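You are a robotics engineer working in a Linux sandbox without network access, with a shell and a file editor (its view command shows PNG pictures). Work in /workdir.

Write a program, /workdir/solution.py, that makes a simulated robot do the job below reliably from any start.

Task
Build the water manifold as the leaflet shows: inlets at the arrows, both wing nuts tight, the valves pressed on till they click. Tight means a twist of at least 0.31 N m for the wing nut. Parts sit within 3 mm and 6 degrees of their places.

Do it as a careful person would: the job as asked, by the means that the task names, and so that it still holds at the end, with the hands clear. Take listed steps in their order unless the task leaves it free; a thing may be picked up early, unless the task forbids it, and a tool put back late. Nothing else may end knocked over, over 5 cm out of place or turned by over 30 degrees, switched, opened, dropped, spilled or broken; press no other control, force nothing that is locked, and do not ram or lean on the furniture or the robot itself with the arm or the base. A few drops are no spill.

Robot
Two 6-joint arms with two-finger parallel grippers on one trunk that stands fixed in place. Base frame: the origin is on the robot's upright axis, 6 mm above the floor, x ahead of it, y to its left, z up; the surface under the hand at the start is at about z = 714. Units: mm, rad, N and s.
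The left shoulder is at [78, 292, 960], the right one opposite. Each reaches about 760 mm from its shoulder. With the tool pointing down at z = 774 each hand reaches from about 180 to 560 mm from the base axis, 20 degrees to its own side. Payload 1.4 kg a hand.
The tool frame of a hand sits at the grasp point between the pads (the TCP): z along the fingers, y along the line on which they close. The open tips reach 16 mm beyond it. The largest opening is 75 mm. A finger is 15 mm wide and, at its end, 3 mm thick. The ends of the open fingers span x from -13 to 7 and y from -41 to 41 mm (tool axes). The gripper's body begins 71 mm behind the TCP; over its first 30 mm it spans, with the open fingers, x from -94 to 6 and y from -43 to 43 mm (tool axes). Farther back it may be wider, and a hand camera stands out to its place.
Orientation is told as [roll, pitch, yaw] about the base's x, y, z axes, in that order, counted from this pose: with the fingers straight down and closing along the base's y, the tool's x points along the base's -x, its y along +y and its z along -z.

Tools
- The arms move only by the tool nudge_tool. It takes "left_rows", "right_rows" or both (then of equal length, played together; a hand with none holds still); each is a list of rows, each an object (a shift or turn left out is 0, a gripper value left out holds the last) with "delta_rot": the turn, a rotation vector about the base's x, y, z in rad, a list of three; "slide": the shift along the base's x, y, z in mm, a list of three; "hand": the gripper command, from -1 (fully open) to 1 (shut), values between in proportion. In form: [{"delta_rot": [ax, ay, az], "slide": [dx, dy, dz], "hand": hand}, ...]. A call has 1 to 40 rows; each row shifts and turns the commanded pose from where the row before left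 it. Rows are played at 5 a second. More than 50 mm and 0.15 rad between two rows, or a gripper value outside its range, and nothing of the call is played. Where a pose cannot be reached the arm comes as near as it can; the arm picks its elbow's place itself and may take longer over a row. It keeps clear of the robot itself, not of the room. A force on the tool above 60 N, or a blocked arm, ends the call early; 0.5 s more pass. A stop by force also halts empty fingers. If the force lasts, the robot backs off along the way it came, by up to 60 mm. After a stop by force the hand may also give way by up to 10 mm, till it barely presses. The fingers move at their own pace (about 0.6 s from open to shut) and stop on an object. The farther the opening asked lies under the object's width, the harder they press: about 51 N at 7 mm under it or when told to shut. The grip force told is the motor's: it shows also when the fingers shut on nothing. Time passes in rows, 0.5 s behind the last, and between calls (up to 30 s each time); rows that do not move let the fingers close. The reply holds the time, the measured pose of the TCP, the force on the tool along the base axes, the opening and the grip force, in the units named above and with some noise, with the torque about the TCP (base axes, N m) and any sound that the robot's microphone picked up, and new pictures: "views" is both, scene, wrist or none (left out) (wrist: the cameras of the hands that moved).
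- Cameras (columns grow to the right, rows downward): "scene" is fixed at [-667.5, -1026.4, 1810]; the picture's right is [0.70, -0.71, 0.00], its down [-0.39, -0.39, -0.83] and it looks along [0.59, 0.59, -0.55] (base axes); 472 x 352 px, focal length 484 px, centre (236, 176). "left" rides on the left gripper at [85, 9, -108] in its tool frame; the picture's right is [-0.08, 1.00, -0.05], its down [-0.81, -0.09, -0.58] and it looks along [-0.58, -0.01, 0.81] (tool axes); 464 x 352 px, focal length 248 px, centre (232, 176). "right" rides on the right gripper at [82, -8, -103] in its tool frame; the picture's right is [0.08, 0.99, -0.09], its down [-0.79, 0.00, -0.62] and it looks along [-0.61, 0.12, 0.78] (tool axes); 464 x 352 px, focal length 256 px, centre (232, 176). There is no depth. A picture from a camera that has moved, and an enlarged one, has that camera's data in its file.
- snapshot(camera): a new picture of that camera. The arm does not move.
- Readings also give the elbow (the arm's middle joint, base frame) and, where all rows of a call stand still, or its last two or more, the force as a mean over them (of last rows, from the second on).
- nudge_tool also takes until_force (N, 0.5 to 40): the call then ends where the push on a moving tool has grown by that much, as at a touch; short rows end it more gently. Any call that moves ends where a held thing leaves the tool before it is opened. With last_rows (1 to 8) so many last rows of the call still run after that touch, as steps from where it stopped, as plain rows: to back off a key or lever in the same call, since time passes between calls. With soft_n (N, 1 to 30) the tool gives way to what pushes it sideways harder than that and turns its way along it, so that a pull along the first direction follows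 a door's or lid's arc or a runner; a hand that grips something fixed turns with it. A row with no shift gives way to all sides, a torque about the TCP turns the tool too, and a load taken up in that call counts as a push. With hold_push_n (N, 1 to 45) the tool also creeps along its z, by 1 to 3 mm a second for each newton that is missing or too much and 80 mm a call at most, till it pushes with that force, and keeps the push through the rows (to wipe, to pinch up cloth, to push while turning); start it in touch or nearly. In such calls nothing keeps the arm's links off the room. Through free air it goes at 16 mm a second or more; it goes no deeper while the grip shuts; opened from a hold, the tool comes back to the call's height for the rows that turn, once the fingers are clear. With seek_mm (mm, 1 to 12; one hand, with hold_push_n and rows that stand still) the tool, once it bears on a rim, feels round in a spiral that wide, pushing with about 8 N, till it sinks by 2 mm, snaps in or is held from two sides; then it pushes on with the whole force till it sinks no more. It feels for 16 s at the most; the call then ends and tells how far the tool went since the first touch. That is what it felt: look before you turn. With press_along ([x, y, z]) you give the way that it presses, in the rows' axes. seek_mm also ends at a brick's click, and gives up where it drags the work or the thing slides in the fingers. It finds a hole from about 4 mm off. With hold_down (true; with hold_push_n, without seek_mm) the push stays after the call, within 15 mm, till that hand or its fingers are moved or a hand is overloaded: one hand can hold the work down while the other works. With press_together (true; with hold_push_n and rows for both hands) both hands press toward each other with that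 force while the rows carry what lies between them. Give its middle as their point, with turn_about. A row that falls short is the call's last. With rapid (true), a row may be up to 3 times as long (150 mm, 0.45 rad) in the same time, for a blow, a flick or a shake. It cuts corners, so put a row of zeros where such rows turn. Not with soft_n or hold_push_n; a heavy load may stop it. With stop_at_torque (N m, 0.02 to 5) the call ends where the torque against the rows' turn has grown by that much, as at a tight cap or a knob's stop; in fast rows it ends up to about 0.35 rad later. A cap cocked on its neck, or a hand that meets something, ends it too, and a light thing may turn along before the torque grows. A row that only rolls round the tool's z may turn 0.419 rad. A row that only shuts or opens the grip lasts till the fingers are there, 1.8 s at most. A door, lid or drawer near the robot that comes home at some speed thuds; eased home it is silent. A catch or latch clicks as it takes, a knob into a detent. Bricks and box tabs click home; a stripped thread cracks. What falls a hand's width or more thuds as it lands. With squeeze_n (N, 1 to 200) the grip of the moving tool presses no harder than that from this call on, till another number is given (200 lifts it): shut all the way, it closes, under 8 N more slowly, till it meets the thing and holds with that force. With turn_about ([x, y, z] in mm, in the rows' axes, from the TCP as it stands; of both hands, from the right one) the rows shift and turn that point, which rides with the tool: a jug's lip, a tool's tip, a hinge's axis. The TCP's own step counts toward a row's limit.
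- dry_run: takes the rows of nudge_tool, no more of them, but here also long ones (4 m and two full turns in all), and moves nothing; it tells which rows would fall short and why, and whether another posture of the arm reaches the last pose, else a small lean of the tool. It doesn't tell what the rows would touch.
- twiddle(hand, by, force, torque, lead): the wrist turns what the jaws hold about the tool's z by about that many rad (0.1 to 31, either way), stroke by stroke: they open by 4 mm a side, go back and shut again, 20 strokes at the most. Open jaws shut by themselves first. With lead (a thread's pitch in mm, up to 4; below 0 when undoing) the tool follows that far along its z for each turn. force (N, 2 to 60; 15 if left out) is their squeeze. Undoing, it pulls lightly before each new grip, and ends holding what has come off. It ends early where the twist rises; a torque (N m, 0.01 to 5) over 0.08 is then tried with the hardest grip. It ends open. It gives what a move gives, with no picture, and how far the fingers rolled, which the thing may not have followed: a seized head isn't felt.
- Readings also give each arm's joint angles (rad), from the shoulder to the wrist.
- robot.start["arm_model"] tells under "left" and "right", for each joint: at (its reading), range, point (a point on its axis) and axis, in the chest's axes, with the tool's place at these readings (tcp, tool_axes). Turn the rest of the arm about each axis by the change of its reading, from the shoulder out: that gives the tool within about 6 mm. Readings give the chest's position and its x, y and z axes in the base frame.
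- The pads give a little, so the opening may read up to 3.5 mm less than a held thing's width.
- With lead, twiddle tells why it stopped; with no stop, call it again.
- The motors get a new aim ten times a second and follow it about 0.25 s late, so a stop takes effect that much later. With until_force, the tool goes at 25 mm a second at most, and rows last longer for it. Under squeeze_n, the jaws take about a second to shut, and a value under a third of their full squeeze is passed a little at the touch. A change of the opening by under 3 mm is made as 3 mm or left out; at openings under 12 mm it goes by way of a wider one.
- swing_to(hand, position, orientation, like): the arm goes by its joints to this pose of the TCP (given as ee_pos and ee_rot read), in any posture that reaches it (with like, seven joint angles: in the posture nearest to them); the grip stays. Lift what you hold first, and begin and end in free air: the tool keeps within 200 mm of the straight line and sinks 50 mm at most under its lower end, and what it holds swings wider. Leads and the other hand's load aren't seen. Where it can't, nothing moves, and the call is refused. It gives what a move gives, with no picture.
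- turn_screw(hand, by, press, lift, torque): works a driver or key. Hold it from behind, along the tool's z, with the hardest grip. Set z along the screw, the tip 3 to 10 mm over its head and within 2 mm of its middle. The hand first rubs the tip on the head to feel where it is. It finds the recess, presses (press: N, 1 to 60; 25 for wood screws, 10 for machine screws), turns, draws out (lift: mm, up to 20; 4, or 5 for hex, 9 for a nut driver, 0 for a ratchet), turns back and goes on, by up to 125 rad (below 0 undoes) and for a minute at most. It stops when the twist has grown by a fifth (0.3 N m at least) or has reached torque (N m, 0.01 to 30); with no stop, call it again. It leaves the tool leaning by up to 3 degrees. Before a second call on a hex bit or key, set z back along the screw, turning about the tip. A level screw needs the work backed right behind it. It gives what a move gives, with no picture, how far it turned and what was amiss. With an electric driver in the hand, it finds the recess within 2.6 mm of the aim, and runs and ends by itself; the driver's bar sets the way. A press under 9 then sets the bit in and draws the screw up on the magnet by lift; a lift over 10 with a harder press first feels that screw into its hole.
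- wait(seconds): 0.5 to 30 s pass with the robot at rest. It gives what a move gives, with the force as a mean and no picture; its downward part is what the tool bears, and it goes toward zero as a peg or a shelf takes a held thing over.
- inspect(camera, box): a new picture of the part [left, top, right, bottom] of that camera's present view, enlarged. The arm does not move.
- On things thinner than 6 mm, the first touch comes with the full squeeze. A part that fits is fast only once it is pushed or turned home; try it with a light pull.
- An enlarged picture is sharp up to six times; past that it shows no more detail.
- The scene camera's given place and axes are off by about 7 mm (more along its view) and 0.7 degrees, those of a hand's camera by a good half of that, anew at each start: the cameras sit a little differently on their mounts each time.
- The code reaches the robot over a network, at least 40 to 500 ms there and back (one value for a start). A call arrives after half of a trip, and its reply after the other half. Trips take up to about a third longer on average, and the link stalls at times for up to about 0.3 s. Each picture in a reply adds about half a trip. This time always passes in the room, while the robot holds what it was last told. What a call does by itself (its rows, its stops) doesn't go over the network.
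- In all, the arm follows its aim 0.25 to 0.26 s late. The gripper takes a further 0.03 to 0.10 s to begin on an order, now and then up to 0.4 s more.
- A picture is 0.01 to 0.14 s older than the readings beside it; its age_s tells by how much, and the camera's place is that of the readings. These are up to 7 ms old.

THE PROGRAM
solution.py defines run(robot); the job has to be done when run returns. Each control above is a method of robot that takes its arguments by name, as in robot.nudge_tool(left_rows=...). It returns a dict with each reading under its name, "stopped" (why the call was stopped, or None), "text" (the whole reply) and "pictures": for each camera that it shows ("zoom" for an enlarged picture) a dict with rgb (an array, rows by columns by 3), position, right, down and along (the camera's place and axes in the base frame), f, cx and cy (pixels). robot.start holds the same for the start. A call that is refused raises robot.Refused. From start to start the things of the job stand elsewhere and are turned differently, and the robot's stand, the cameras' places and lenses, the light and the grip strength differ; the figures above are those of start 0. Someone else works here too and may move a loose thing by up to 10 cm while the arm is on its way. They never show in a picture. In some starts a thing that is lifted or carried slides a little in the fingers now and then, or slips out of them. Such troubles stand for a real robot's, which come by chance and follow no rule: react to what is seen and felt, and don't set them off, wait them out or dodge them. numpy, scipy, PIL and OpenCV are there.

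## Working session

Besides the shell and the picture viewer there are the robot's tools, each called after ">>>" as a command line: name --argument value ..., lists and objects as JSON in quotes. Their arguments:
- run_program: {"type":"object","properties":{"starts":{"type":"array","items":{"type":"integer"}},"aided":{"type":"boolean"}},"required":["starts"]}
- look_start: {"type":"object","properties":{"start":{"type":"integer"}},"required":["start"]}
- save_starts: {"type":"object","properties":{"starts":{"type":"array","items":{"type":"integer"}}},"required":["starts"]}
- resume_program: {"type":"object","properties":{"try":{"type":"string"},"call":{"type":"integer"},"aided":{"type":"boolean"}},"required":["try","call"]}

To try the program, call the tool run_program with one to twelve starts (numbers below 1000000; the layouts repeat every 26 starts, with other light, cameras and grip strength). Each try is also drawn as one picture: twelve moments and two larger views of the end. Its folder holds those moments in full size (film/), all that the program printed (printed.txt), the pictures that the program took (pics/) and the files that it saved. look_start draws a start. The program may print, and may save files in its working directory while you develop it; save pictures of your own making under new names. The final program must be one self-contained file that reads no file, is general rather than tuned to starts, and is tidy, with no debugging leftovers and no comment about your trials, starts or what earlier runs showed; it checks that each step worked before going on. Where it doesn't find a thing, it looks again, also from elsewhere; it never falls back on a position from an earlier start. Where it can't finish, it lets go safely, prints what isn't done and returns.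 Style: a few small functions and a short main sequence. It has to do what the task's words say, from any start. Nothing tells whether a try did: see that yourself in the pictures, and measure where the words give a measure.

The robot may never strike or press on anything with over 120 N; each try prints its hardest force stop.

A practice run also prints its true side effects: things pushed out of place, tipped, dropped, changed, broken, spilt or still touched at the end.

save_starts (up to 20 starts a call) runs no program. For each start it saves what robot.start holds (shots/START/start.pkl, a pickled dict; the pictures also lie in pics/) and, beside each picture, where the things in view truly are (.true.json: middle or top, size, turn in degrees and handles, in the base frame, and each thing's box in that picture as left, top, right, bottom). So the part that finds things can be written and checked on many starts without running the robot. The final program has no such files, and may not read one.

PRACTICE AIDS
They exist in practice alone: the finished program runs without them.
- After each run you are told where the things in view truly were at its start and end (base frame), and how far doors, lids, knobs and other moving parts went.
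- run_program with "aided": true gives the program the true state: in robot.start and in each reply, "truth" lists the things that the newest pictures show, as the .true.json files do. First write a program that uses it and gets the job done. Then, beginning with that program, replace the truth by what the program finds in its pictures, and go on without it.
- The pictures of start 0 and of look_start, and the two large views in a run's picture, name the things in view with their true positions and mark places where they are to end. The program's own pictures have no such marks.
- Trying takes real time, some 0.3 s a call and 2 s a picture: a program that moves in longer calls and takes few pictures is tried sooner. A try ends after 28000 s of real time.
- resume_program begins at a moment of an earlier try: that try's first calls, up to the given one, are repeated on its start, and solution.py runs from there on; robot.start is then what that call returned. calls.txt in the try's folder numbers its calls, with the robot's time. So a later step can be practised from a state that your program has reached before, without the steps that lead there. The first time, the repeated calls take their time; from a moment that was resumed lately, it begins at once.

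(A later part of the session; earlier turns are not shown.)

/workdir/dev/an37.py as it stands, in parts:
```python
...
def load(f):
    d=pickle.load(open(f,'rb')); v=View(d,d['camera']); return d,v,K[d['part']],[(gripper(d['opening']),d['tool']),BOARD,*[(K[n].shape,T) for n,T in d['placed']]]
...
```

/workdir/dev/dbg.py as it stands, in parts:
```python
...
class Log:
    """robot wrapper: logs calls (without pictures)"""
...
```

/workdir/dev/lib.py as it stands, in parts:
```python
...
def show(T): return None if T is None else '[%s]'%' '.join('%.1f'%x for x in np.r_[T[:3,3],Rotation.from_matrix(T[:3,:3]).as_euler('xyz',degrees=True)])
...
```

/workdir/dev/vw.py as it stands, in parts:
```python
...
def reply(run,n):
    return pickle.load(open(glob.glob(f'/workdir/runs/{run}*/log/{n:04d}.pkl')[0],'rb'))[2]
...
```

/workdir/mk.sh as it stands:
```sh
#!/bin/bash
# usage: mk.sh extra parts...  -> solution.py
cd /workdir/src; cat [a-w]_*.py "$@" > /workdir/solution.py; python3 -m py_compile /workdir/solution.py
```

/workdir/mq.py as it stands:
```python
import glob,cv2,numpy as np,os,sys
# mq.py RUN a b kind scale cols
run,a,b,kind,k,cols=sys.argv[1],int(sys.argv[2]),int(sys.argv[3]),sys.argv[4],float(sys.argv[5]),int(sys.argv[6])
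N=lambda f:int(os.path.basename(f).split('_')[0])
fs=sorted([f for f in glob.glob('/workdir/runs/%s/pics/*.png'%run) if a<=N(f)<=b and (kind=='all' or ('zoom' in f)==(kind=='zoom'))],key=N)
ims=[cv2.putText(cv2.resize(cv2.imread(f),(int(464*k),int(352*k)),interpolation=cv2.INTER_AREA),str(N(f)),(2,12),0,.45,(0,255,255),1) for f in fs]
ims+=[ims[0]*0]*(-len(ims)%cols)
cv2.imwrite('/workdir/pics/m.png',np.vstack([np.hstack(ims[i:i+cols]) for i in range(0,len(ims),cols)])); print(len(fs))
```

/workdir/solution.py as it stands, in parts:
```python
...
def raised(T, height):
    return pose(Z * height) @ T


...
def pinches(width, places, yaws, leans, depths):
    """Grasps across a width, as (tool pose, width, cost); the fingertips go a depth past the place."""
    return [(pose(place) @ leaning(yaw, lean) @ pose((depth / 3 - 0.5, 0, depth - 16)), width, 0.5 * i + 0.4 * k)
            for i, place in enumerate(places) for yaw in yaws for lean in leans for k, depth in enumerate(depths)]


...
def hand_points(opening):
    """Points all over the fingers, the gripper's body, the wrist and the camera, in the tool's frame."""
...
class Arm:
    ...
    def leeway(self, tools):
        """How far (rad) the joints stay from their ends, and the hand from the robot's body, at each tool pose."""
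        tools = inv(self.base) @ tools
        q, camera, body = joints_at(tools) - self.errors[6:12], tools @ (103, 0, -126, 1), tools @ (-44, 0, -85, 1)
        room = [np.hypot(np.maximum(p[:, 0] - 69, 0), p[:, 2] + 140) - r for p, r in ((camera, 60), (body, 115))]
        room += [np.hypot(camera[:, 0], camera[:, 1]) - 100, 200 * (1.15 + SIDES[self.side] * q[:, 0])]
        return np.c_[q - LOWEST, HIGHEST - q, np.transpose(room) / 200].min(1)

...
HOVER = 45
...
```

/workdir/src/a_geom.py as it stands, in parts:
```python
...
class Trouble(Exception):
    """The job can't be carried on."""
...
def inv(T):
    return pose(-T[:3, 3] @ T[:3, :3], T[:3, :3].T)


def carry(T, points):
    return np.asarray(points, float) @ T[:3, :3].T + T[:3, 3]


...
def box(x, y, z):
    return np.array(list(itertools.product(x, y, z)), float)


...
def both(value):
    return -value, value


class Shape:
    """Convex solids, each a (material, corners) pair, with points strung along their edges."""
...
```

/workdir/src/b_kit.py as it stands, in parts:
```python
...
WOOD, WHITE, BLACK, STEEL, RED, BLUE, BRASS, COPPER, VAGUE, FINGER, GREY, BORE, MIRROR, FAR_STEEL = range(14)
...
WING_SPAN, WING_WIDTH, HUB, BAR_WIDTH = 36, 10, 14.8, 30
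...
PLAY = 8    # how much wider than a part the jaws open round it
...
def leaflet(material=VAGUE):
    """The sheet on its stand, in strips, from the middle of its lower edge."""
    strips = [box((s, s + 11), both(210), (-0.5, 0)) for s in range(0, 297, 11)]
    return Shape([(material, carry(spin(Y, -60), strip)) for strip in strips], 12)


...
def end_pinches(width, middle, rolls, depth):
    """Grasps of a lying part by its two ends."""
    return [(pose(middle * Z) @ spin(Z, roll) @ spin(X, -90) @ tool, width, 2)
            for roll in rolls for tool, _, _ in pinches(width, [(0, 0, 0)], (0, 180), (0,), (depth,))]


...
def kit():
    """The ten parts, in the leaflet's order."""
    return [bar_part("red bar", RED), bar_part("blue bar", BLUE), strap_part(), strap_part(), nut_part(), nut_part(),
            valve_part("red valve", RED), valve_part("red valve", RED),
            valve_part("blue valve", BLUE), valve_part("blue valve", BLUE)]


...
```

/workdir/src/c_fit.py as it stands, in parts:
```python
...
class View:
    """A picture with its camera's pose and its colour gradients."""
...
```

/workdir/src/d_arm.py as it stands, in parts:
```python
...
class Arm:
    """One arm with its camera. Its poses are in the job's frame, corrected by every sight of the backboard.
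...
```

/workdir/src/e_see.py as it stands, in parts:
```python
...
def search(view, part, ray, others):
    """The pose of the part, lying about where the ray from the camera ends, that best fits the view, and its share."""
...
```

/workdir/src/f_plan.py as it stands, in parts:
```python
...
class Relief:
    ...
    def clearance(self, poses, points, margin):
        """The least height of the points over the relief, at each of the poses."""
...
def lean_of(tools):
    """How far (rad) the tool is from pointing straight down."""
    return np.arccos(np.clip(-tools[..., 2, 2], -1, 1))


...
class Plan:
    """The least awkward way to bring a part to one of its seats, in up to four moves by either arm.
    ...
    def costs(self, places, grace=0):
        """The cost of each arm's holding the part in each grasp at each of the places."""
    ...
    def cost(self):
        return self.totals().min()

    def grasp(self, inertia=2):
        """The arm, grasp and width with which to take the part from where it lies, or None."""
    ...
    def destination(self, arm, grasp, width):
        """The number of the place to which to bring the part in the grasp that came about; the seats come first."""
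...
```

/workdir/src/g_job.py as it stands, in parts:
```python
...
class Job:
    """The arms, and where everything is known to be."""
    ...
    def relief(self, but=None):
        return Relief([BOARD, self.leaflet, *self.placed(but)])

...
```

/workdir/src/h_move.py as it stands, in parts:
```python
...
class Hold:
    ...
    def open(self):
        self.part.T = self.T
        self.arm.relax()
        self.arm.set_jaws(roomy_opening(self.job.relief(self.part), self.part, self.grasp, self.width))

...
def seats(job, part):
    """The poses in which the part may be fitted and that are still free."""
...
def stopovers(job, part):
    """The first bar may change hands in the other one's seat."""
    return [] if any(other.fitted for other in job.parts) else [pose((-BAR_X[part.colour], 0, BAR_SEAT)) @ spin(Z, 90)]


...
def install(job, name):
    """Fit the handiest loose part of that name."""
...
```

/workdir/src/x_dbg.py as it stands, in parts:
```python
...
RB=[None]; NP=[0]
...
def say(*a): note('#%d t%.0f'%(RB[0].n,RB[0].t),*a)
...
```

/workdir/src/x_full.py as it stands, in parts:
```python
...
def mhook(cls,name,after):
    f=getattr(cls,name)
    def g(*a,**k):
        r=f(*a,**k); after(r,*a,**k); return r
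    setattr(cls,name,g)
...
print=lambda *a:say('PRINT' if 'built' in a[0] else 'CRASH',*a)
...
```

```bash
cd /workdir && cat dev/off.py; ls runs/05[2-4]_*/d/cp_0.pkl runs/046_*/d/cp_0.pkl runs/049_*/d/cp_0.pkl 2>/dev/null | tr '\n' ' '; cat src/x_full.py | head -50; grep -n "class Part" src/*.py; sed -n 1026,1080p solution.py; nproc
```

```text
# offline: load solution.py with a fake robot
import sys,os,types,time
os.makedirs('/tmp/off',exist_ok=True); os.chdir('/tmp/off')
exec(compile(open('/workdir/solution.py').read(),'/workdir/solution.py','exec'))
RB[0]=types.SimpleNamespace(n=0,t=0)
import builtins; print=note=builtins.print; sys.tracebacklimit=4
runs/046_start111/d/cp_0.pkl runs/046_start112/d/cp_0.pkl runs/046_start113/d/cp_0.pkl runs/046_start114/d/cp_0.pkl runs/046_start116/d/cp_0.pkl runs/046_start117/d/cp_0.pkl runs/046_start118/d/cp_0.pkl runs/046_start120/d/cp_0.pkl runs/046_start124/d/cp_0.pkl runs/046_start125/d/cp_0.pkl runs/046_start127/d/cp_0.pkl runs/046_start128/d/cp_0.pkl runs/049_start131/d/cp_0.pkl runs/049_start133/d/cp_0.pkl runs/049_start135/d/cp_0.pkl runs/049_start137/d/cp_0.pkl runs/049_start139/d/cp_0.pkl runs/049_start143/d/cp_0.pkl runs/049_start145/d/cp_0.pkl runs/049_start147/d/cp_0.pkl runs/049_start148/d/cp_0.pkl runs/049_start149/d/cp_0.pkl runs/049_start152/d/cp_0.pkl runs/049_start155/d/cp_0.pkl runs/054_start156/d/cp_0.pkl runs/054_start157/d/cp_0.pkl runs/054_start159/d/cp_0.pkl runs/054_start161/d/cp_0.pkl runs/054_start162/d/cp_0.pkl runs/054_start163/d/cp_0.pkl runs/054_start165/d/cp_0.pkl runs/054_start166/d/cp_0.pkl runs/054_start171/d/cp_0.pkl runs/054_start173/d/cp_0.pkl runs/054_start175/d/cp_0.pkl runs/054_start177/d/cp_0.pkl 
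hook('take',lambda h,job,plan:say('take',plan.part.name,h and (h.arm.side,show(h.grasp),float(h.width),h.arm.opening,show(h.arm.tool))))
hook('best_push',lambda r,job,p,k:say('PUSH',p.name,show(p.T),show(r[1][0]),show(r[1][2])))
hook('insert',lambda r,hold,seat:say('insert',r,diff(seat,hold.T)))
hook('faces_right',lambda r,hold,seat:say('faces',r,hold.arm.opening,diff(seat,hold.T)))
hook('press_home',lambda r,hold:say('press',r,show(hold.T)))
hook('sight_nut',lambda r,job,arm,nut:0)
hook('stroke',lambda r,arm,hub,yaw,tw:say('stroke %.0f>%.0f'%(yaw,r[0]),r[1],arm.opening,'z %.1f'%[p for p in JOB[0].parts if p.name=='wing nut' and p.T is not None and gap(p.T,hub)[0]<20][0].T[2,3]))
hook('get_bearings',lambda r,job:(say('found',[(p.name,show(p.T)) for p in job.parts]),checkpoint(job,'0')))
hook('install',lambda p,job,name:(say('FITTED',name),checkpoint(job,str(sum(p.fitted for p in job.parts)))))
def mhook(cls,name,after):
    f=getattr(cls,name)
    def g(*a,**k):
        r=f(*a,**k); after(r,*a,**k); return r
    setattr(cls,name,g)
mhook(Arm,'descend',lambda r,a,g,w:r or say('descend failed',diff(g,a.tool)))
mhook(Hold,'lower',lambda r,h,place,w:say('lower',diff(place,h.T),h.arm.force))
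mhook(Hold,'wiggle',lambda r,h:say('wiggle',show(h.T)))
mhook(Plan,'destination',lambda r,pl,*a:say('dest',show(pl.places[r]),r-pl.seats,'%.1f'%pl.left[r]))
mhook(Plan,'cost',lambda r,pl:say('plan',pl.part.name,show(pl.part.T),'%.2f'%r))
mhook(Arm,'bear',lambda r,a,T,p,l,**o:l[:,2].min()<-20 and say('bear',l[:,2].min(),diff(T,a.tool),a.force,a.opening))
print=lambda *a:say('PRINT' if 'built' in a[0] else 'CRASH',*a)
_run=run; _Job=Job.__init__
def _init(self,robot): JOB[0]=self; _Job(self,robot)
Job.__init__=_init
def run(robot):
    RB[0]=Log(robot)
    try: _run(RB[0]); say('END')
    except Exception as e:
        import traceback; say('CRASH',repr(e),'' if isinstance(e,Trouble) else traceback.format_exc()[-700:])
    keep('rec',REC); keep('cal',CAL)
src/b_kit.py:143:class Part:
class Job:
    """The arms, and where everything is known to be."""

    def __init__(self, robot):
        self.arms, self.parts, self.leaflet = [Arm(robot, side) for side in SIDES], kit(), None
        self.busy, self.lost = None, {}

    def placed(self, but=None):
        return [(part.shape, part.T) for part in self.parts if part.T is not None and part is not but]

    def relief(self, but=None):
        return Relief([BOARD, self.leaflet, *self.placed(but)])

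    def lose(self, part, T):
        part.T, part.astray, self.lost[part] = None, near_board(T[:3, 3], 55), T[:2, 3]

    def look(self, arm, things):
        """A new view of the things, by which the arm gets its bearings from the backboard or else from a fitted bar."""
        view, bars = arm.picture(), [(part.shape, part.T) for part in self.parts if part.fitted and "bar" in part.name]
        any(orient(arm, view, landmark, [BOARD, *things]) for landmark in [BOARD, *bars])
        return view

    def use(self, arm):
        """Get the other arm out of this one's way, and start this one afresh from where it stands."""
        if self.busy not in (None, arm):
            self.travel(self.busy, parked(self.busy))
            arm.relax()
        self.busy = arm

    def travel(self, arm, goal, part=None, grasp=None):
        """Go to the joint angles goal over everything in the way, perhaps with a part in the hand."""
        self.use(arm)
        points, relief = hand_points(round(arm.opening)), self.relief(part)
        if part is not None:
            points = np.vstack([points, carry(inv(grasp), part.shape.points[::7])])

        def room(path):
            tools = np.array([arm.base @ tool_at(q) for q in path])
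            return np.c_[relief.clearance(tools, points, 20), 200 * arm.leeway(tools)]

        def climb(q):
            tools = np.array([raised(arm.base @ tool_at(q), height) for height in range(0, 120, 12)])
            enough = (room(arm.joints(tools))[:, 0] > 20) | np.r_[arm.leeway(tools[1:]) < 0, True]
            return [q, *arm.joints(tools[1:enough.argmax() + 1])]

        for least in (0, 0.25):
            up, down = climb(arm.q), climb(goal)[::-1]
            needed = np.minimum(20, room([up[-1], down[0]]).min(0) - 2)
            over = max((arc(up[-1], down[0], lift) for lift in np.arange(least, 0.75, 0.05)),
                       key=lambda path: min((room(path) - needed).min(), 0))
            if arm.drive([*up[1:], *over, *down[1:]]):
                return True
        arm.shunned.append(goal)
        return False

2
```

```bash
cd /workdir && cat > dev/an47.py <<'E'
from lib import *
import copy,re,time
HOUSING=Shape([(VAGUE,box((62,122),both(32),(-90,-150)))],50)
def restore(path):
    d=pickle.load(open(path,'rb')); job=Job.__new__(Job); job.parts=copy.deepcopy(KIT); job.arms=[]
    for a in d['arms']: A=Arm.__new__(Arm); A.__dict__.update(a,robot=None,lens=View(a['lens'],np.eye(4))); job.arms.append(A); A.shunned=[]
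    for p,(T,f) in zip(job.parts,d['parts']): p.T,p.fitted=T,f
    job.leaflet=leaflet(),d['leaflet']; job.busy=job.arms[d['busy']]; job.lost={}; return job
KIT=kit()
def room(p,g): return HOUSING.clearance(g,p.shape.points).min()
def chain(job,p):
    out=[]; T0=p.T
    for k in range(5):
        pl=Plan(job.arms,p,job.relief(p),seats(job,p),stopovers(job,p),200+20*k)
        c=pl.grasp()
        if k==0: out.append('%.1f'%pl.cost())
        if c is None: out.append('NONE'); break
        arm,g,w=c; i=pl.destination(arm,g,w)
        out.append('%s%d/%d>%s'%(arm.side[0],round(np.degrees(lean_of(g))),room(p,g),'seat' if i<pl.seats else 'stop' if i<pl.origin else 'rest'))
        if i<pl.seats: break
        p.T=pl.rests[i]
    p.T=T0; return ' '.join(out)
if __name__=='__main__':
    by={}
    for f in sorted(glob.glob('/workdir/runs/0[45]*/d/cp_0.pkl')): by[int(re.search(r'start(\d+)',f)[1])%26]=f
    for L in sorted(by)[int(sys.argv[1])::2]:
        row=[]
        for least in (-99,8):
            job=restore(by[L]); txt=[]
            for p in job.parts[:2]:
                if p.T is not None:
                    keep=np.array([room(p,g)>least for g in p.grasps]); p.grasps,p.widths,p.costs=p.grasps[keep],p.widths[keep],p.costs[keep]
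                    txt.append(chain(job,p))
                p.T,p.fitted=seats(job,p)[0],True
            row.append(' | '.join(txt))
        print(L,row[0],'  ==>  '+row[1] if row[1]!=row[0] else '  (same)',flush=True)
E
cd dev && export OMP_NUM_THREADS=1 OPENBLAS_NUM_THREADS=1 && (python3 an47.py 0 > /tmp/a0.txt 2>&1 & python3 an47.py 1 > /tmp/a1.txt 2>&1; wait); cat /tmp/a0.txt /tmp/a1.txt | sort -n
```

```text
0 4.5 r30/30>seat | 0.1 r0/30>seat   (same)
1 4.5 r30/30>seat | 0.3 r0/30>seat   (same)
2 0.6 r10/30>seat | 0.1 r0/30>seat   (same)
3 6.3 l0/30>rest l20/30>seat | 2.2 r30/28>seat   (same)
4 1.0 r20/30>seat | 0.1 r0/30>seat   (same)
5 6.2 r40/12>seat | 0.4 r0/30>seat   (same)
6 5.1 l15/30>rest l0/30>seat | 0.3 r0/30>seat   (same)
7 28.4 r45/10>stop l50/-2>seat | 0.7 r5/30>seat   ==>  inf NONE | 0.7 r5/30>seat
8 0.7 r15/30>seat | 4.8 l0/30>rest l0/30>seat   (same)
9 9.0 r5/30>stop l35/18>seat | 5.1 l5/30>rest l10/30>seat   (same)
10 7.0 l5/30>rest r15/30>seat | 0.3 r0/30>seat   (same)
11 4.6 l25/30>seat | 0.3 r0/30>seat   (same)
12 6.2 l25/30>rest l5/30>seat | 0.2 r0/30>seat   (same)
13 6.6 r45/5>stop l0/30>seat | 0.2 r0/30>seat   ==>  7.4 r45/10>stop l0/30>seat | 0.2 r0/30>seat
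14 0.3 r0/30>seat | 4.9 l0/30>rest l5/30>seat   (same)
15 6.4 r45/5>stop r20/30>seat | 0.3 r0/30>seat   ==>  6.6 l5/30>rest r25/30>seat | 0.3 r0/30>seat
16 2.0 l15/30>seat | 0.2 r0/30>seat   (same)
17 7.4 r0/30>rest r25/30>seat | 7.2 l10/30>rest l20/30>seat   (same)
18 0.5 r10/30>seat | 4.9 l0/30>rest l0/30>seat   (same)
19 1.2 l20/30>seat | 0.6 r10/30>seat   (same)
20 0.5 r10/30>seat | 0.0 r0/30>seat   (same)
21 0.5 r10/30>seat | 1.0 l20/30>seat   (same)
22 7.0 r10/30>rest r5/30>seat | 9.6 l35/19>rest r0/30>seat   (same)
23 2.1 r20/30>seat | 0.2 r0/30>seat   (same)
24 0.7 l20/30>seat | 0.3 r0/30>seat   (same)
25 5.0 l5/30>rest l5/30>seat | 0.4 r0/30>seat   (same)
```

```bash
cd /workdir && ls runs/054_start163 && f=$(ls runs/054_start163/*.txt | grep -v "calls\|printed" | head -1); echo $f; grep -E "plan|take|dest|lower|insert|descend|FITTED|TEXT" $f | awk '/FITTED red bar/{print; exit} {print}' | cut -c1-170 | head -60; cat > dev/an48.py <<'E'
from an47 import *
for run in ('054_start163','049_start137'):
  job=restore('/workdir/runs/%s/d/cp_0.pkl'%run); p=job.parts[0]; rel=job.relief(p); seat=seats(job,p)[0]
  print(run,[show(a.base) for a in job.arms],show(seat))
  for arm in job.arms:
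    for yaw in (0,180):
      for x in (0,15,-15,25,-25,65,-65):
        row=[]
        for lean in range(-50,61,5):
            g=pinches(30,[(x,0,15)],(yaw,),(lean,),(5,))[0][0]; T=(seat@g)[None]
            a,b=arm.leeway(T)[0],arm.leeway(raised(T,HOVER))[0]
            if min(a,b)>-0.08: row.append('%d:%.2f/%.2f c%.0f h%.0f'%(lean,a,b,rel.clearance(T,hand_points(38),1)[0],room(p,g)))
        if row and run=='054_start163': print(arm.side,yaw,x,' '.join(row))
E
cd dev; python3 an48.py; sed -n 598,612p ../solution.py; grep -n "^LIMITS\|^LOW\|^HIGH\|^BAR_SEAT\|BAR_SEAT.*=" ../solution.py | head -4; sed -n 174,184p ../solution.py
```

```text
calls.log
calls.txt
d
film
film.png
notes.txt
o
pics
printed.txt
solution.py
runs/054_start163/notes.txt
#69 t198 plan red bar [-9.2 207.9 0.3 -0.0 0.2 -0.3] 28.39
#84 t243 descend failed [-1.8 -2.1 -3.8 -0.6 0.7 -0.2]
#86 t248 take red bar ('right', '[-10.6 -0.0 17.1 -179.7 44.3 -179.9]', 30.0, 29.7, '[-11.9 210.0 68.4 179.7 45.5 179.7]')
#88 t248 dest [-42.0 0.0 22.8 0.0 0.0 90.0] 0 24.5
#91 t257 dest [-42.0 0.0 22.8 0.0 0.0 90.0] 0 24.5
#103 t292 lower [0.2 -0.2 1.9 -0.0 0.3 -0.1] [ 5.5  0.7 -2.3]
#103 t292 insert True [0.2 -0.2 1.9 -0.0 0.3 -0.1]
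#109 t299 plan red bar [-42.2 -0.4 24.1 -0.0 -0.2 90.2] 21.75
#118 t330 take red bar ('left', '[20.4 -0.0 16.6 -179.7 50.2 0.0]', 30.0, 29.7, '[-49.2 22.5 73.9 -179.3 50.5 89.8]')
#120 t330 dest [42.0 0.0 22.8 0.0 0.0 90.0] -1 0.0
#123 t337 dest [42.0 0.0 22.8 0.0 0.0 90.0] -1 0.0
#134 t362 descend failed [-2.1 0.7 -8.8 0.4 0.7 -0.0]
#140 t384 lower [-0.1 0.1 1.5 -0.1 0.2 0.1] [ 5.8 -1.7 -3.1]
#140 t384 insert True [-0.1 0.1 1.5 -0.1 0.2 0.1]
#146 t391 FITTED red bar
054_start163 ['[-445.4 405.8 231.3 0.6 -0.2 -4.8]', '[-508.4 -192.2 228.3 -0.1 -0.5 -5.4]'] [42.0 0.0 22.8 0.0 0.0 90.0]
left 180 0 55:0.25/0.22 c-15 h-12 60:0.40/0.39 c-34 h-12
left 180 15 50:0.18/0.11 c8 h2 55:0.35/0.31 c-5 h-1 60:0.47/0.46 c-18 h-1
left 180 -15 55:0.13/0.08 c-21 h-22 60:0.31/0.30 c-34 h-21
left 180 25 50:0.25/0.19 c8 h10 55:0.40/0.37 c-5 h7 60:0.51/0.50 c-18 h7
left 180 -25 55:0.02/-0.06 c-21 h-25 60:0.24/0.23 c-34 h-26
left 180 65 40:0.16/0.03 c-6 h30 45:0.33/0.26 c-8 h30 50:0.45/0.41 c-10 h30 55:0.55/0.52 c-14 h30 60:0.48/0.48 c-27 h30
049_start137 ['[-444.3 406.6 229.4 0.5 -0.3 -5.0]', '[-509.1 -192.5 228.9 -0.2 -0.6 -5.4]'] [42.0 0.0 22.8 0.0 0.0 90.0]
    def leeway(self, tools):
        """How far (rad) the joints stay from their ends, and the hand from the robot's body, at each tool pose."""
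        tools = inv(self.base) @ tools
        q, camera, body = joints_at(tools) - self.errors[6:12], tools @ (103, 0, -126, 1), tools @ (-44, 0, -85, 1)
        room = [np.hypot(np.maximum(p[:, 0] - 69, 0), p[:, 2] + 140) - r for p, r in ((camera, 60), (body, 115))]
        room += [np.hypot(camera[:, 0], camera[:, 1]) - 100, 200 * (1.15 + SIDES[self.side] * q[:, 0])]
        return np.c_[q - LOWEST, HIGHEST - q, np.transpose(room) / 200].min(1)

    def learn(self, true, seen, information):
        """Kalman update of the arm's errors, from a thing's true pose and the one at which it was seen."""
        camera, before, noise = true @ inv(seen) @ self.camera, self.errors, np.linalg.inv(information)
        noise += np.diag(np.repeat([0.1, 0.001], 3) ** 2)
        for _ in range(3):
            back = inv(self.camera) @ true
            J = jacobian_of(lambda errors: self.camera_with(errors) @ back, self.errors)
155:TABLE, BAR_SEAT, STRAP_SEAT, NUT_SEAT, VALVE_SEAT, THREAD_START, STUD_TOP = -15.0, 22.8, 48.8, 58.8, 58.5, 65.0, 69.8
502:LOWEST = np.array([-2.0, -1.2, 0.50, -1.46, -1.40, -1.98])
503:HIGHEST = np.array([2.0, 1.9, 2.90, 1.48, 1.40, 1.98])
def bracket(y):
    """The solids of a bracket: its foot, the middle block with the stud, and the two forked posts."""
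    span = (y - 12, y + 12)
    solids = [(BLACK, box(both(68), span, (16, 26.8))),
              (BLACK, np.vstack([box(both(30.5), span, (16, 45)), box(both(27.5), (y - 9, y + 9), (48,))])),
              (GREY, lathe([(3.05, 47), (3.05, STUD_TOP - 0.6), (2.45, STUD_TOP)], 0, y, 16))]
    for s in both(1):
        solids += [(BLACK, box((s * 53.9, s * 68), span, (16, 47.6)))]
        solids += [(BLACK, box((s * 57.1, s * 68), (y + k * 8.55, y + k * 12), (46.6, 56.6))) for k in both(1)]
    return solids
```

```bash
cd /workdir && cat dev/dbg.py | head -40; python3 -c "
import json;d=json.load(open('shots/7/pics/000_scene.true.json'));print(str(d)[:700])"; sed -n 760,772p solution.py; sed -n 1093,1128p solution.py; python3 mq.py 059_start117865 135 200 all 0.8 5
```

```text
import pickle,os,time
import numpy as np
np.set_printoptions(precision=2,suppress=True,linewidth=200)
class Log:
    """robot wrapper: logs calls (without pictures)"""
    def __init__(s,robot):
        s.r=robot; s.start=robot.start; s.Refused=robot.Refused; s.n=0; s.f=open('calls.log','a'); s.t=0
    def __getattr__(s,name):
        def f(**kw):
            out=getattr(s.r,name)(**kw); s.n+=1; s.t=out.get('t',s.t)
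            k={a:(len(b) if a.endswith('rows') else b) for a,b in kw.items()}
            s.f.write('#%d %s %s\n%s\n'%(s.n,name,k,out['text'] if name not in('snapshot','inspect') else '')); s.f.flush()
            return out
        return f
def note(*a):
    with open('notes.txt','a') as f: print(*a,file=f)
def keep(name,obj):
    os.makedirs('d',exist_ok=True); pickle.dump(obj,open('d/%s.pkl'%name,'wb'))
def vdict(arm,v): return dict(rgb=v.rgb,f=v.f,cx=v.centre[0]+.5,cy=v.centre[1]+.5,camera=v.camera,tool=arm.tool,opening=arm.opening,side=arm.side)
{'time_s': 0.0, 'things': [{'name': 'red manifold bar', 'centre': [528.0, 140.0, 756.0], 'size': [254.0, 30.0, 47.0], 'yaw': -175.0, 'tilt': 0, 'foot_top_z': [732.0, 779.0], 'box': [185, 123, 269, 146]}, {'name': 'blue manifold bar', 'centre': [564.0, -269.0, 756.0], 'size': [254.0, 30.0, 47.0], 'yaw': -175.0, 'tilt': 0, 'foot_top_z': [732.0, 779.0], 'box': [222, 231, 327, 265]}, {'name': 'clamp strap', 'centre': [565.0, 220.0, 745.0], 'size': [16.0, 136.0, 10.0], 'yaw': 129.0, 'tilt': 0, 'foot_top_z': [739.0, 750.0], 'box': [219, 105, 251, 129]}, {'name': 'clamp strap', 'centre': [618.0, -311.0, 745.0], 'size': [16.0, 136.0, 10.0], 'yaw': 96.0, 'tilt': 0, 'foot_top_z': [740.0, 750.0], 'box'
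def orient(arm, view, landmark=BOARD, things=()):
    """Correct the arm's pose and the view's by a landmark among other things. Tells whether it showed."""
    shape, true = landmark
    others = [(gripper(arm.opening, margin=2), arm.tool), *(thing for thing in things if thing[0] is not shape)]
    for reach in (0, 30):
        T, _ = slide(view, shape, true, reach, others, 2)
        T, share, information = fit(view, shape, T, others, (20, 0.05), (4 + reach / 3, 4, 3, 2))
        if share > 0.65 and merit(view, shape, T, share, others) > 40:
            arm.learn(true, T, information)
            view.camera = arm.camera
            return True
    return False

def visible(view, part, T, others):
    """The share of the part, at the pose T, that the view shows."""
    points, eye = carry(T, part.shape.points[::7]), view.camera[:3, 3]
    depth, _ = first_hit(others, eye, unit(points - eye))
    return np.mean(view.shows(view.project(points)) & (depth > np.linalg.norm(points - eye, axis=1) - 2))


def refit(view, part, T, others, turns, least=None):
    """The pose near T at which the view shows the part, or None. One of the turns is believed if it fits far better."""
    middle, scale = carry(T, part.middle), 7 / np.sqrt(part.size)
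    coarse, fine = view.shrunk(1.5 * scale, middle), view.shrunk(min(3 * scale, 2), middle)
    best, fits = T, []
    for _ in range(3):
        before, guesses = best, [slide(coarse, part.shape, best @ turn, 14, others, 2) for turn in turns]
        for start, _ in [(best, 0), *sorted(guesses, key=lambda g: -merit(coarse, part.shape, *g, others))[:3]]:
            rough = fit(coarse, part.shape, start, others, (3, 0.1), (5, 3, 2))[0]
            seen, share, _ = fit(fine, part.shape, rough, others, (3, 0.1), (4, 3, 2))
            trust = 1 - min(gap(T, seen)[1] / 40, 0.15)
            fits.append((trust * merit(fine, part.shape, seen, share, others), seen, share))
        _, best, share = max(fits, key=lambda f: f[0])
        if not 0.55 < share < 0.88 or max(gap(before, best)) < 5:
            break
    return best if share > (least or 0.8 * part.share) else None


def examine(job, arm, part, T, turns, least=None):
    """Take a close look at a part that should be at T. Returns its pose, or None if it isn't there."""
    view = arm.picture(carry(T, part.middle), 1.6 * part.size)
    return refit(view, part, T, [(gripper(arm.opening), arm.tool), BOARD, *job.placed(part)], turns, least)


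def squared(part, T, axis):
    """The pose T with the part's long faces square to the axis, if they are so as far as can be seen."""
    roll = (heading(axis @ T[:3, 1:3]) + 45) % 90 - 45
    return T @ pose(part.mark) @ spin(X, roll) @ pose(-part.mark) if abs(roll) < part.blur else T

10
```

View /workdir/pics/m.png

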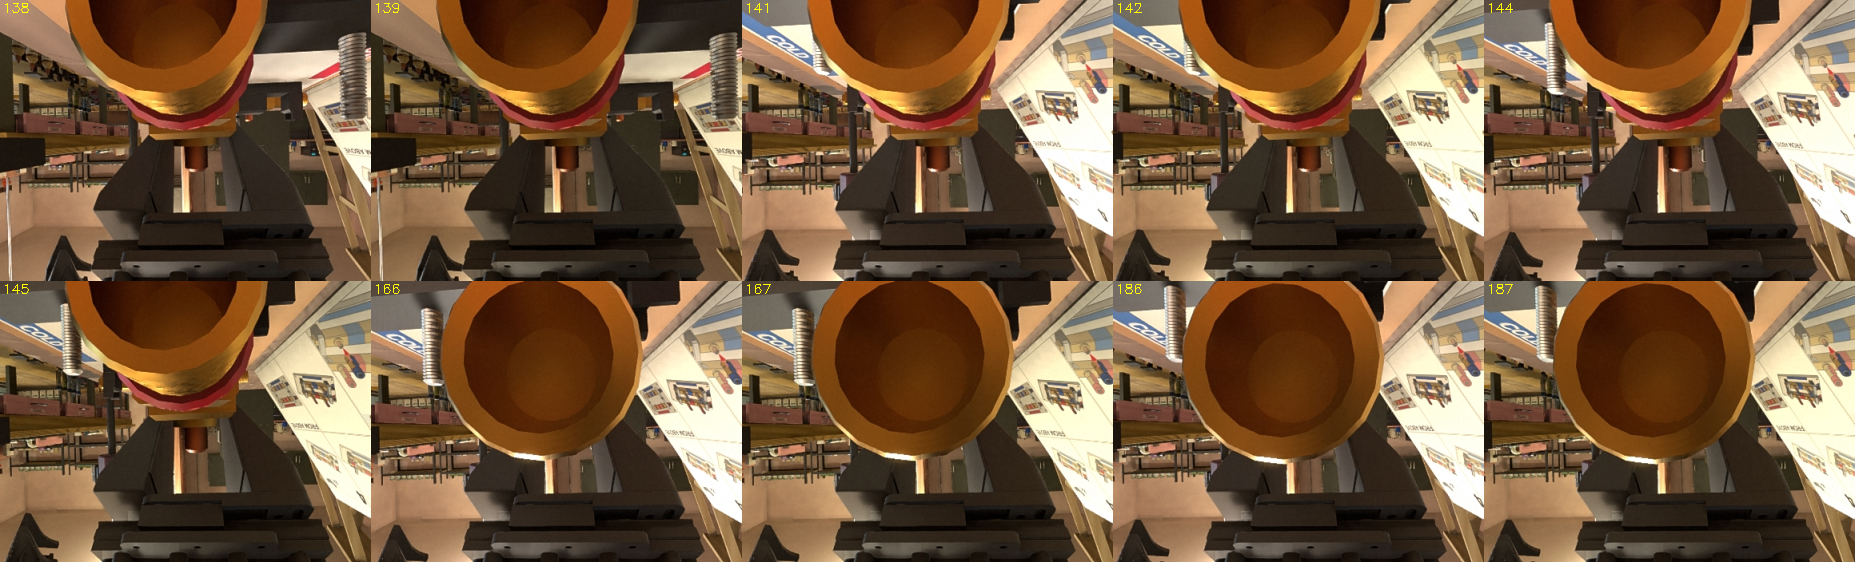

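```bash
cd /workdir && cat > src/x_t7.py <<'E'
TRUTH={}
_read2=Arm.read
def read2(self,reply):
    _read2(self,reply)
    t=reply.get('truth') or []
    for th in (t['things'] if isinstance(t,dict) else t): TRUTH[th['name']]=th
Arm.read=read2
_ga=Log.__getattr__
def ga(s,name):
    f=_ga(s,name)
    def g(**kw):
        out=f(**kw); t=out.get('truth') or []
        for th in (t['things'] if isinstance(t,dict) else t): TRUTH[th['name']]=th
        return out
    return g
Log.__getattr__=ga
def tr(n='red manifold bar'):
    t=TRUTH.get(n); return t and (t['centre'],t['yaw'],t.get('tilt'),t.get('foot_top_z'))
def peek(h,tag):
    RB[0].snapshot(camera=h.arm.side); say('TRUE',tag,h.arm.side,show(h.T),'mid',carry(h.T,h.part.middle),'g',show(h.grasp),tr())
mhook(Hold,'lower',lambda r,h,place,w:peek(h,'lowered'))
mhook(Hold,'check',lambda r,h:say('TRUE check',h.arm.side,show(h.T),'mid',carry(h.T,h.part.middle),'g',show(h.grasp),tr()))
_adv=advance
def advance(job,part,plan,attempt):
    if attempt>=3: raise Trouble('enough')
    return _adv(job,part,plan,attempt)
def build(job):
    say('TRUE board',tr('manifold backboard')); install(job,'red bar'); say('TRUE end',tr())
E
./mk.sh x_dbg.py x_full.py x_t7.py && python3 -c "print([n%26 for n in (117865,4167,33,59)])"
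```

```text
[7, 7, 7, 7]
```

>>> run_program --starts '[117865,4167,33,59]' --aided true

```text
start 117865: the program ran to its end; ended at 433 s after 215 calls; force stops 0; side effects: none; picture: runs/060_start117865/film.png
truly, at the start (base frame, mm): red manifold bar middle [528.0, 140.0, 756.0], turned -175.0 degrees; blue manifold bar middle [564.0, -269.0, 756.0], turned -175.0 degrees; clamp strap middle [565.0, 219.0, 745.0], turned 129.0 degrees; clamp strap middle [618.0, -311.0, 745.0], turned 96.0 degrees; wing nut middle [407.0, 257.0, 740.0], turned -41.0 degrees; wing nut middle [456.0, -328.0, 740.0], turned -123.0 degrees; red valve middle [480.0, 333.0, 727.0], turned 164.0 degrees; red valve middle [570.0, 318.0, 731.0], turned 110.0 degrees; blue valve middle [585.0, -402.0, 759.0], turned -70.0 degrees; blue valve middle [679.0, -435.0, 727.0], turned -83.0 degrees; work light middle [333.0, -757.0, 886.0], turned -39.0 degrees; manifold backboard middle [546.0, -65.0, 767.0], turned -85.0 degrees; work light battery middle [247.0, -867.0, 1032.0], turned -39.0 degrees; manifold job board middle [546.0, -65.0, 730.0], turned -85.0 degrees
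truly, at the end (base frame, mm): red manifold bar middle [586.0, -51.0, 779.0], turned -85.0 degrees; blue manifold bar middle [564.0, -268.0, 756.0], turned -175.0 degrees; clamp strap middle [565.0, 220.0, 742.0], turned 129.0 degrees; clamp strap middle [618.0, -311.0, 745.0], turned 96.0 degrees; wing nut middle [457.0, -326.0, 739.0], turned -123.0 degrees; red valve middle [480.0, 333.0, 727.0], turned 164.0 degrees; red valve middle [570.0, 318.0, 731.0], turned 111.0 degrees; blue valve middle [585.0, -401.0, 759.0], turned -70.0 degrees; blue valve middle [679.0, -435.0, 727.0], turned -83.0 degrees; work light switch middle [319.0, -774.0, 1064.0], turned to 25.0 degrees (shut -25.0, open 25.0)
truly, parts that move: work light switch turns from -25 (shut) to 25 (open) degrees: 25 at the start, 25 to 25 on the way, 25 at the end

start 4167: the program ran to its end; ended at 314 s after 157 calls; force stops 0; side effects: none; picture: runs/060_start4167/film.png
truly, at the start (base frame, mm): red manifold bar middle [528.0, 140.0, 756.0], turned -175.0 degrees; blue manifold bar middle [564.0, -269.0, 756.0], turned -175.0 degrees; clamp strap middle [565.0, 219.0, 742.0], turned 129.0 degrees; clamp strap middle [618.0, -311.0, 745.0], turned 96.0 degrees; wing nut middle [424.0, 259.0, 739.0], turned -111.0 degrees; wing nut middle [487.0, -331.0, 739.0], turned -171.0 degrees; red valve middle [484.0, 338.0, 727.0], turned 159.0 degrees; red valve middle [553.0, 375.0, 727.0], turned -87.0 degrees; blue valve middle [585.0, -402.0, 759.0], turned -70.0 degrees; blue valve middle [686.0, -447.0, 727.0], turned -86.0 degrees; work light middle [333.0, -757.0, 886.0], turned -39.0 degrees
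truly, at the end (base frame, mm): red manifold bar middle [587.0, -54.0, 779.0], turned -85.0 degrees; blue manifold bar middle [564.0, -269.0, 756.0], turned -175.0 degrees; clamp strap middle [565.0, 219.0, 742.0], turned 129.0 degrees; clamp strap middle [618.0, -311.0, 745.0], turned 96.0 degrees; wing nut middle [487.0, -331.0, 739.0], turned -171.0 degrees; red valve middle [484.0, 338.0, 727.0], turned 159.0 degrees; red valve middle [553.0, 375.0, 727.0], turned -87.0 degrees; blue valve middle [585.0, -402.0, 759.0], turned -70.0 degrees; blue valve middle [686.0, -447.0, 727.0], turned -86.0 degrees; work light switch middle [320.0, -774.0, 1064.0], turned to 25.0 degrees (shut -25.0, open 25.0)
truly, parts that move: work light switch turns from -25 (shut) to 25 (open) degrees: 25 at the start, 25 to 25 on the way, 25 at the end

start 33: the program ran to its end; ended at 322 s after 162 calls; force stops 0; side effects: none; picture: runs/060_start33/film.png
truly, at the start (base frame, mm): red manifold bar middle [528.0, 140.0, 756.0], turned -175.0 degrees; blue manifold bar middle [564.0, -269.0, 756.0], turned -175.0 degrees; clamp strap middle [565.0, 219.0, 742.0], turned 129.0 degrees; clamp strap middle [618.0, -311.0, 745.0], turned 96.0 degrees; wing nut middle [407.0, 257.0, 740.0], turned -41.0 degrees; wing nut middle [456.0, -328.0, 740.0], turned -123.0 degrees; red valve middle [482.0, 332.0, 727.0], turned 160.0 degrees; red valve middle [552.0, 367.0, 727.0], turned -83.0 degrees; blue valve middle [585.0, -402.0, 759.0], turned -70.0 degrees; blue valve middle [687.0, -445.0, 727.0], turned -93.0 degrees; work light middle [333.0, -757.0, 886.0], turned -39.0 degrees
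truly, at the end (base frame, mm): red manifold bar middle [586.0, -51.0, 779.0], turned -85.0 degrees; blue manifold bar middle [564.0, -269.0, 756.0], turned -175.0 degrees; clamp strap middle [565.0, 219.0, 742.0], turned 129.0 degrees; clamp strap middle [618.0, -311.0, 745.0], turned 96.0 degrees; wing nut middle [457.0, -326.0, 739.0], turned -123.0 degrees; red valve middle [552.0, 367.0, 727.0], turned -83.0 degrees; blue valve middle [585.0, -402.0, 759.0], turned -70.0 degrees; blue valve middle [687.0, -445.0, 727.0], turned -93.0 degrees
truly, parts that move: work light switch turns from -25 (shut) to 25 (open) degrees: 25 at the start, 25 to 25 on the way, 25 at the end

start 59: the program ran to its end; ended at 336 s after 166 calls; force stops 0; side effects: none; picture: runs/060_start59/film.png
truly, at the start (base frame, mm): red manifold bar middle [528.0, 140.0, 756.0], turned -175.0 degrees; blue manifold bar middle [564.0, -269.0, 756.0], turned -175.0 degrees; clamp strap middle [565.0, 219.0, 742.0], turned 129.0 degrees; clamp strap middle [618.0, -311.0, 745.0], turned 96.0 degrees; wing nut middle [425.0, 261.0, 740.0], turned -111.0 degrees; wing nut middle [484.0, -331.0, 740.0], turned -171.0 degrees; red valve middle [477.0, 331.0, 727.0], turned 167.0 degrees; red valve middle [550.0, 361.0, 727.0], turned -78.0 degrees; blue valve middle [585.0, -402.0, 759.0], turned -70.0 degrees; blue valve middle [683.0, -441.0, 727.0], turned -92.0 degrees; work light middle [333.0, -757.0, 886.0], turned -39.0 degrees
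truly, at the end (base frame, mm): red manifold bar middle [586.0, -49.0, 779.0], turned -85.0 degrees; blue manifold bar middle [562.0, -266.0, 756.0], turned -175.0 degrees; clamp strap middle [564.0, 222.0, 742.0], turned 129.0 degrees; clamp strap middle [616.0, -309.0, 745.0], turned 96.0 degrees; wing nut middle [425.0, 266.0, 739.0], turned -111.0 degrees; wing nut middle [485.0, -328.0, 739.0], turned -171.0 degrees; red valve middle [477.0, 331.0, 727.0], turned 167.0 degrees; red valve middle [550.0, 361.0, 727.0], turned -78.0 degrees; blue valve middle [583.0, -399.0, 759.0], turned -70.0 degrees; blue valve middle [683.0, -441.0, 727.0], turned -92.0 degrees
truly, parts that move: work light switch turns from -25 (shut) to 25 (open) degrees: 25 at the start, 25 to 25 on the way, 25 at the end
```

```bash
cd /workdir && for s in 117865 4167 59; do echo == $s; grep -E "TRUE|take|insert|descend|FITTED|TEXT|CRASH|sight" runs/060_start$s/notes.txt | awk '/take red bar \(.left/{p=1} p||/TRUE board/' | cut -c1-215 | sed 's/\.0\b//g' | head -34; done
```

```text
== 117865
#56 t122 TRUE board ([546, -65, 767], -85, 0, [732, 802])
#132 t275 take red bar ('left', '[21.8 -0 15.9 180 49.8 0.1]', 30, 29.9, '[-44.4 22.5 64.3 -179.2 49.5 90.6]')
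#133 t275 sight left [-0.1 -1.2 5 -0.9 -0.2 -0.2]
#134 t275 TRUE check left [-44.7 0.1 43.5 0.7 -0.8 90.1] mid [-44.45   8.04  67.1 ] g [23.3 -0.1 16.2 -180 49.5 0.2] ([500, -59, 799], -85, 1, [773, 824])
#136 t280 sight failed
#137 t280 TRUE check left [40.6 2.2 65.3 0.1 -1 90.6] mid [40.55 10.06 88.92] g [23.7 -0.3 16 -180 49.4 0.4] ([582, -45, 819], -84, 1, [792, 845])
#139 t282 sight failed
#140 t282 TRUE check left [39.4 6.4 48 1 -1.8 90.3] mid [39.77 13.96 71.78] g [23.8 -0.3 16 180 49.4 0.4] ([580, -41, 802], -84, 3, [773, 830])
#155 t316 TRUE lowered left [45.2 -1.2 30.9 -1.3 0.2 89.9] mid [44.69  7.11 54.34] g [23.8 -0.3 16 180 49.4 0.4] ([585, -51, 786], -85, 1, [761, 810])
#157 t319 sight failed
#158 t319 TRUE check left [39.7 -0.5 50.5 0.5 -0.1 89.7] mid [40.01  7.71 74.01] g [23.8 -0.3 15.1 180 49.5 0.4] ([581, -48, 801], -85, 2, [776, 827])
#172 t350 TRUE lowered left [44.5 -1.3 44.7 -0.6 0.5 90.3] mid [44.23  7.13 68.15] g [23.8 -0.3 15.1 180 49.5 0.4] ([584, -51, 797], -84, 1, [771, 824])
#174 t352 sight failed
#175 t352 TRUE check left [42.7 2.2 61.5 0.3 0.5 90] mid [42.85 10.62 84.89] g [23.7 -0.7 11.8 180 48.8 0.5] ([584, -44, 808], -84, 2, [780, 837])
#183 t367 descend failed [-0.6 1.6 1.2 0.5 -0 0.3]
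#190 t387 TRUE lowered left [43.9 -0.2 44.2 -0.2 -0 90.1] mid [43.81  8.05 67.71] g [23.7 -0.7 11.8 180 48.8 0.5] ([585, -49, 794], -84, 7, [756, 832])
#192 t389 sight failed
#193 t389 TRUE check left [43.2 2.3 39.1 -0.2 -7.4 90.9] mid [43.05  7.42 63.47] g [23.9 1 16.6 -180 56.3 -0.4] ([584, -48, 794], -84, 7, [756, 833])
#201 t405 descend failed [0.5 0.6 3.1 0.2 -0.1 0.2]
#208 t421 TRUE lowered left [45.1 1.2 22.6 -0.9 -0.5 90.6] mid [44.63  9.2  46.15] g [23.9 1 16.6 -180 56.3 -0.4] ([585, -51, 780], -85, 1, [756, 804])
#208 t421 insert True [3.1 1.2 -0.2 0.5 -0.9 0.6]
#213 t426 sight left [1.9 1.2 -0.8 0.7 -0.3 0.2]
#214 t426 FITTED red bar
#214 t426 TRUE end ([586, -51, 779], -85, 0, [755, 802])
== 4167
#60 t117 TRUE board ([546, -64, 767], -85, 0, [732, 802])
#110 t233 take red bar ('left', '[22.4 0 16.3 179.9 49.7 0.1]', 30, 29.5, '[-43.3 23.2 79.5 179.5 49.7 88.9]')
#111 t233 sight left [-2.1 -2.2 0.8 -0.7 0.2 -0.3]
#112 t233 TRUE check left [-41.7 2.1 62.2 -0.5 -0.6 89.5] mid [-41.83  10.11  85.81] g [22.4 0 16.3 179.9 49.7 0.1] ([504, -62, 817], -85, 0, [793, 841])
#114 t238 sight left [3.8 -6.6 -0.3 -0.2 -0.4 -0.6]
#115 t238 TRUE check left [46.4 0.4 89.9 -0.7 1.5 90.6] mid [ 45.97   9.23 113.23] g [22.4 0 16.3 179.9 49.7 0.1] ([591, -57, 843], -84, 3, [814, 872])
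#117 t241 sight left [-0 2.2 2.9 -0.1 1 0]
#118 t241 TRUE check left [39.9 -1.6 64.8 0.2 -0.1 89.9] mid [39.96  6.64 88.35] g [22.4 0 16.3 179.9 49.7 0.1] ([585, -59, 818], -85, 1, [793, 843])
#120 t244 sight left [-1 1.6 1.6 0.3 0.8 -0]
#121 t244 TRUE check left [43.3 -3.7 65.9 -0.8 0.4 89.9] mid [42.95  4.71 89.32] g [22.4 0 16.3 179.9 49.7 0.1] ([588, -60, 820], -85, 2, [794, 846])
#129 t259 descend failed [-1.4 0.9 -5.8 0.2 0.3 -0.1]
#135 t276 TRUE lowered left [40.3 3.5 39.3 0.9 0.5 89.6] mid [40.75 11.99 62.67] g [22.4 0 16.3 179.9 49.7 0.1] ([585, -54, 794], -86, 2, [766, 823])
#137 t279 sight left [0.4 -0.3 3.2 0 0.5 0.2]
#138 t279 TRUE check left [43.6 -1.5 57.3 0.1 1.5 89.9] mid [43.65  7.37 80.57] g [23.8 -0 17.5 180 48.8 0.2] ([588, -55, 812], -85, 2, [785, 840])
#146 t294 descend failed [-2.8 2 -11 0.5 1.1 0.3]
#150 t300 TRUE lowered left [41.6 1.1 21.7 0.3 -0.3 90.1] mid [41.71  9.28 45.26] g [23.8 -0 17.5 180 48.8 0.2] ([587, -54, 779], -85, 0, [755, 802])
#150 t300 insert True [-0.4 1.1 -1.1 0.3 0.3 0.1]
#155 t306 sight left [-0.6 0.1 -1.6 0.4 0.7 0]
#156 t306 FITTED red bar
#156 t306 TRUE end ([587, -54, 779], -85, 0, [755, 802])
== 59
#54 t107 TRUE board ([546, -65, 767], -85, 0, [732, 802])
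#127 t263 take red bar ('left', '[19.8 -0 19.6 179.5 50.5 -0.5]', 30, 29.8, '[-44.3 24.3 51.8 -179.8 49.4 89.8]')
#128 t263 sight failed
#129 t263 TRUE check left [-44.4 3.5 31.4 0.1 -0.6 89.8] mid [-44.38  11.5   54.96] g [21 -0 20.2 180 50 -0.2] ([501, -57, 783], -85, 2, [756, 810])
#131 t269 sight left [1.8 -3.4 4.6 -1.3 -0.7 -1.1]
#132 t269 TRUE check left [37.5 16.8 43.7 2.3 -4.8 92.4] mid [38.17 23.12 67.77] g [21 -0.3 20.5 180 50 -0] ([580, -35, 799], -83, 6, [764, 834])
#134 t272 sight left [-1.3 1.7 -0.3 0.5 0.4 -0.2]
#135 t272 TRUE check left [39.9 7.3 44.9 1.2 -2 91.2] mid [40.22 14.68 68.63] g [21 -0.1 20 180 50.1 -0.2] ([583, -43, 800], -84, 3, [770, 829])
#137 t276 sight left [0.5 -1.1 -0.1 -0.1 -0.3 -0.2]
#138 t276 TRUE check left [40.7 4.5 56 0.6 -1 90.3] mid [40.85 12.35 79.6 ] g [20.8 0 19.9 180 50 -0.2] ([583, -45, 810], -85, 2, [783, 837])
#140 t279 sight left [0.6 -0.6 2.3 0 -0.4 -0.2]
#141 t279 TRUE check left [45.1 -2.1 63.9 -0.8 0.5 89.8] mid [44.81  6.38 87.33] g [20.8 -0.1 20 180 50.1 -0.2] ([588, -51, 818], -85, 1, [794, 842])
#149 t296 descend failed [4.4 -2.6 8.7 -0.8 -1.3 -0.1]
#159 t322 TRUE lowered left [42.4 1.7 22.4 0.3 -0.6 90.4] mid [42.5   9.72 46.01] g [20.8 -0.1 20 180 50.1 -0.2] ([586, -49, 779], -85, 0, [755, 803])
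#159 t322 insert True [0.4 1.7 -0.4 0.6 0.3 0.4]
#164 t328 sight left [-0.5 0.8 -3.9 0.3 0.5 0.4]
#165 t328 FITTED red bar
#165 t328 TRUE end ([586, -49, 779], -85, 0, [755, 802])
```

```bash
cd /workdir && diff -rq src old/src_059; cd dev && cat > an49.py <<'E'
from an47 import *
import an47
def grasps_for(p,xs,least):
    G=(pinches(BAR_WIDTH,[(x,0,15) for x in xs],(0,180),range(-35,51,5),(10,5))+pinches(BAR_WIDTH,[(0,0,15)],(0,180),range(140,221,10),(2,))+end_pinches(BAR_WIDTH,15,[*range(-40,41,10),*range(140,221,10)],2))
    free=[g for g in G if p.shape.clearance(inv(g[0]),hand_points(g[1]+PLAY)).min()>1.5 and room(p,g[0])>least]
    return list(map(np.array,zip(*free)))
by={}
for f in sorted(glob.glob('/workdir/runs/0[45]*/d/cp_0.pkl')): by[int(re.search(r'start(\d+)',f)[1])%26]=f
NEW=grasps_for(KIT[0],(0,15,-15,30),4)
for L in sorted(by)[int(sys.argv[1])::2]:
    job=restore(by[L]); txt=[]
    for p in job.parts[:2]:
        if p.T is not None:
            p.grasps,p.widths,p.costs=NEW; txt.append(chain(job,p))
        p.T,p.fitted=seats(job,p)[0],True
    print(L,' | '.join(txt),flush=True)
E
export OMP_NUM_THREADS=1 OPENBLAS_NUM_THREADS=1 && (python3 an49.py 0 > /tmp/b0.txt 2>&1 & python3 an49.py 1 > /tmp/b1.txt 2>&1; wait); diff <(cat /tmp/a0.txt /tmp/a1.txt | sort -n | sed 's/ *(same)//; s/ *==>.*//') <(cat /tmp/b0.txt /tmp/b1.txt | sort -n) | grep '^[<>]'
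```

```text
Only in src: x_t7.py
< 7 28.4 r45/10>stop l50/-2>seat | 0.7 r5/30>seat
> 7 inf NONE | 0.7 r5/30>seat
< 11 4.6 l25/30>seat | 0.3 r0/30>seat
> 11 4.4 l15/30>seat | 0.3 r0/30>seat
< 25 5.0 l5/30>rest l5/30>seat | 0.4 r0/30>seat
> 25 4.5 l15/30>seat | 0.4 r0/30>seat
```

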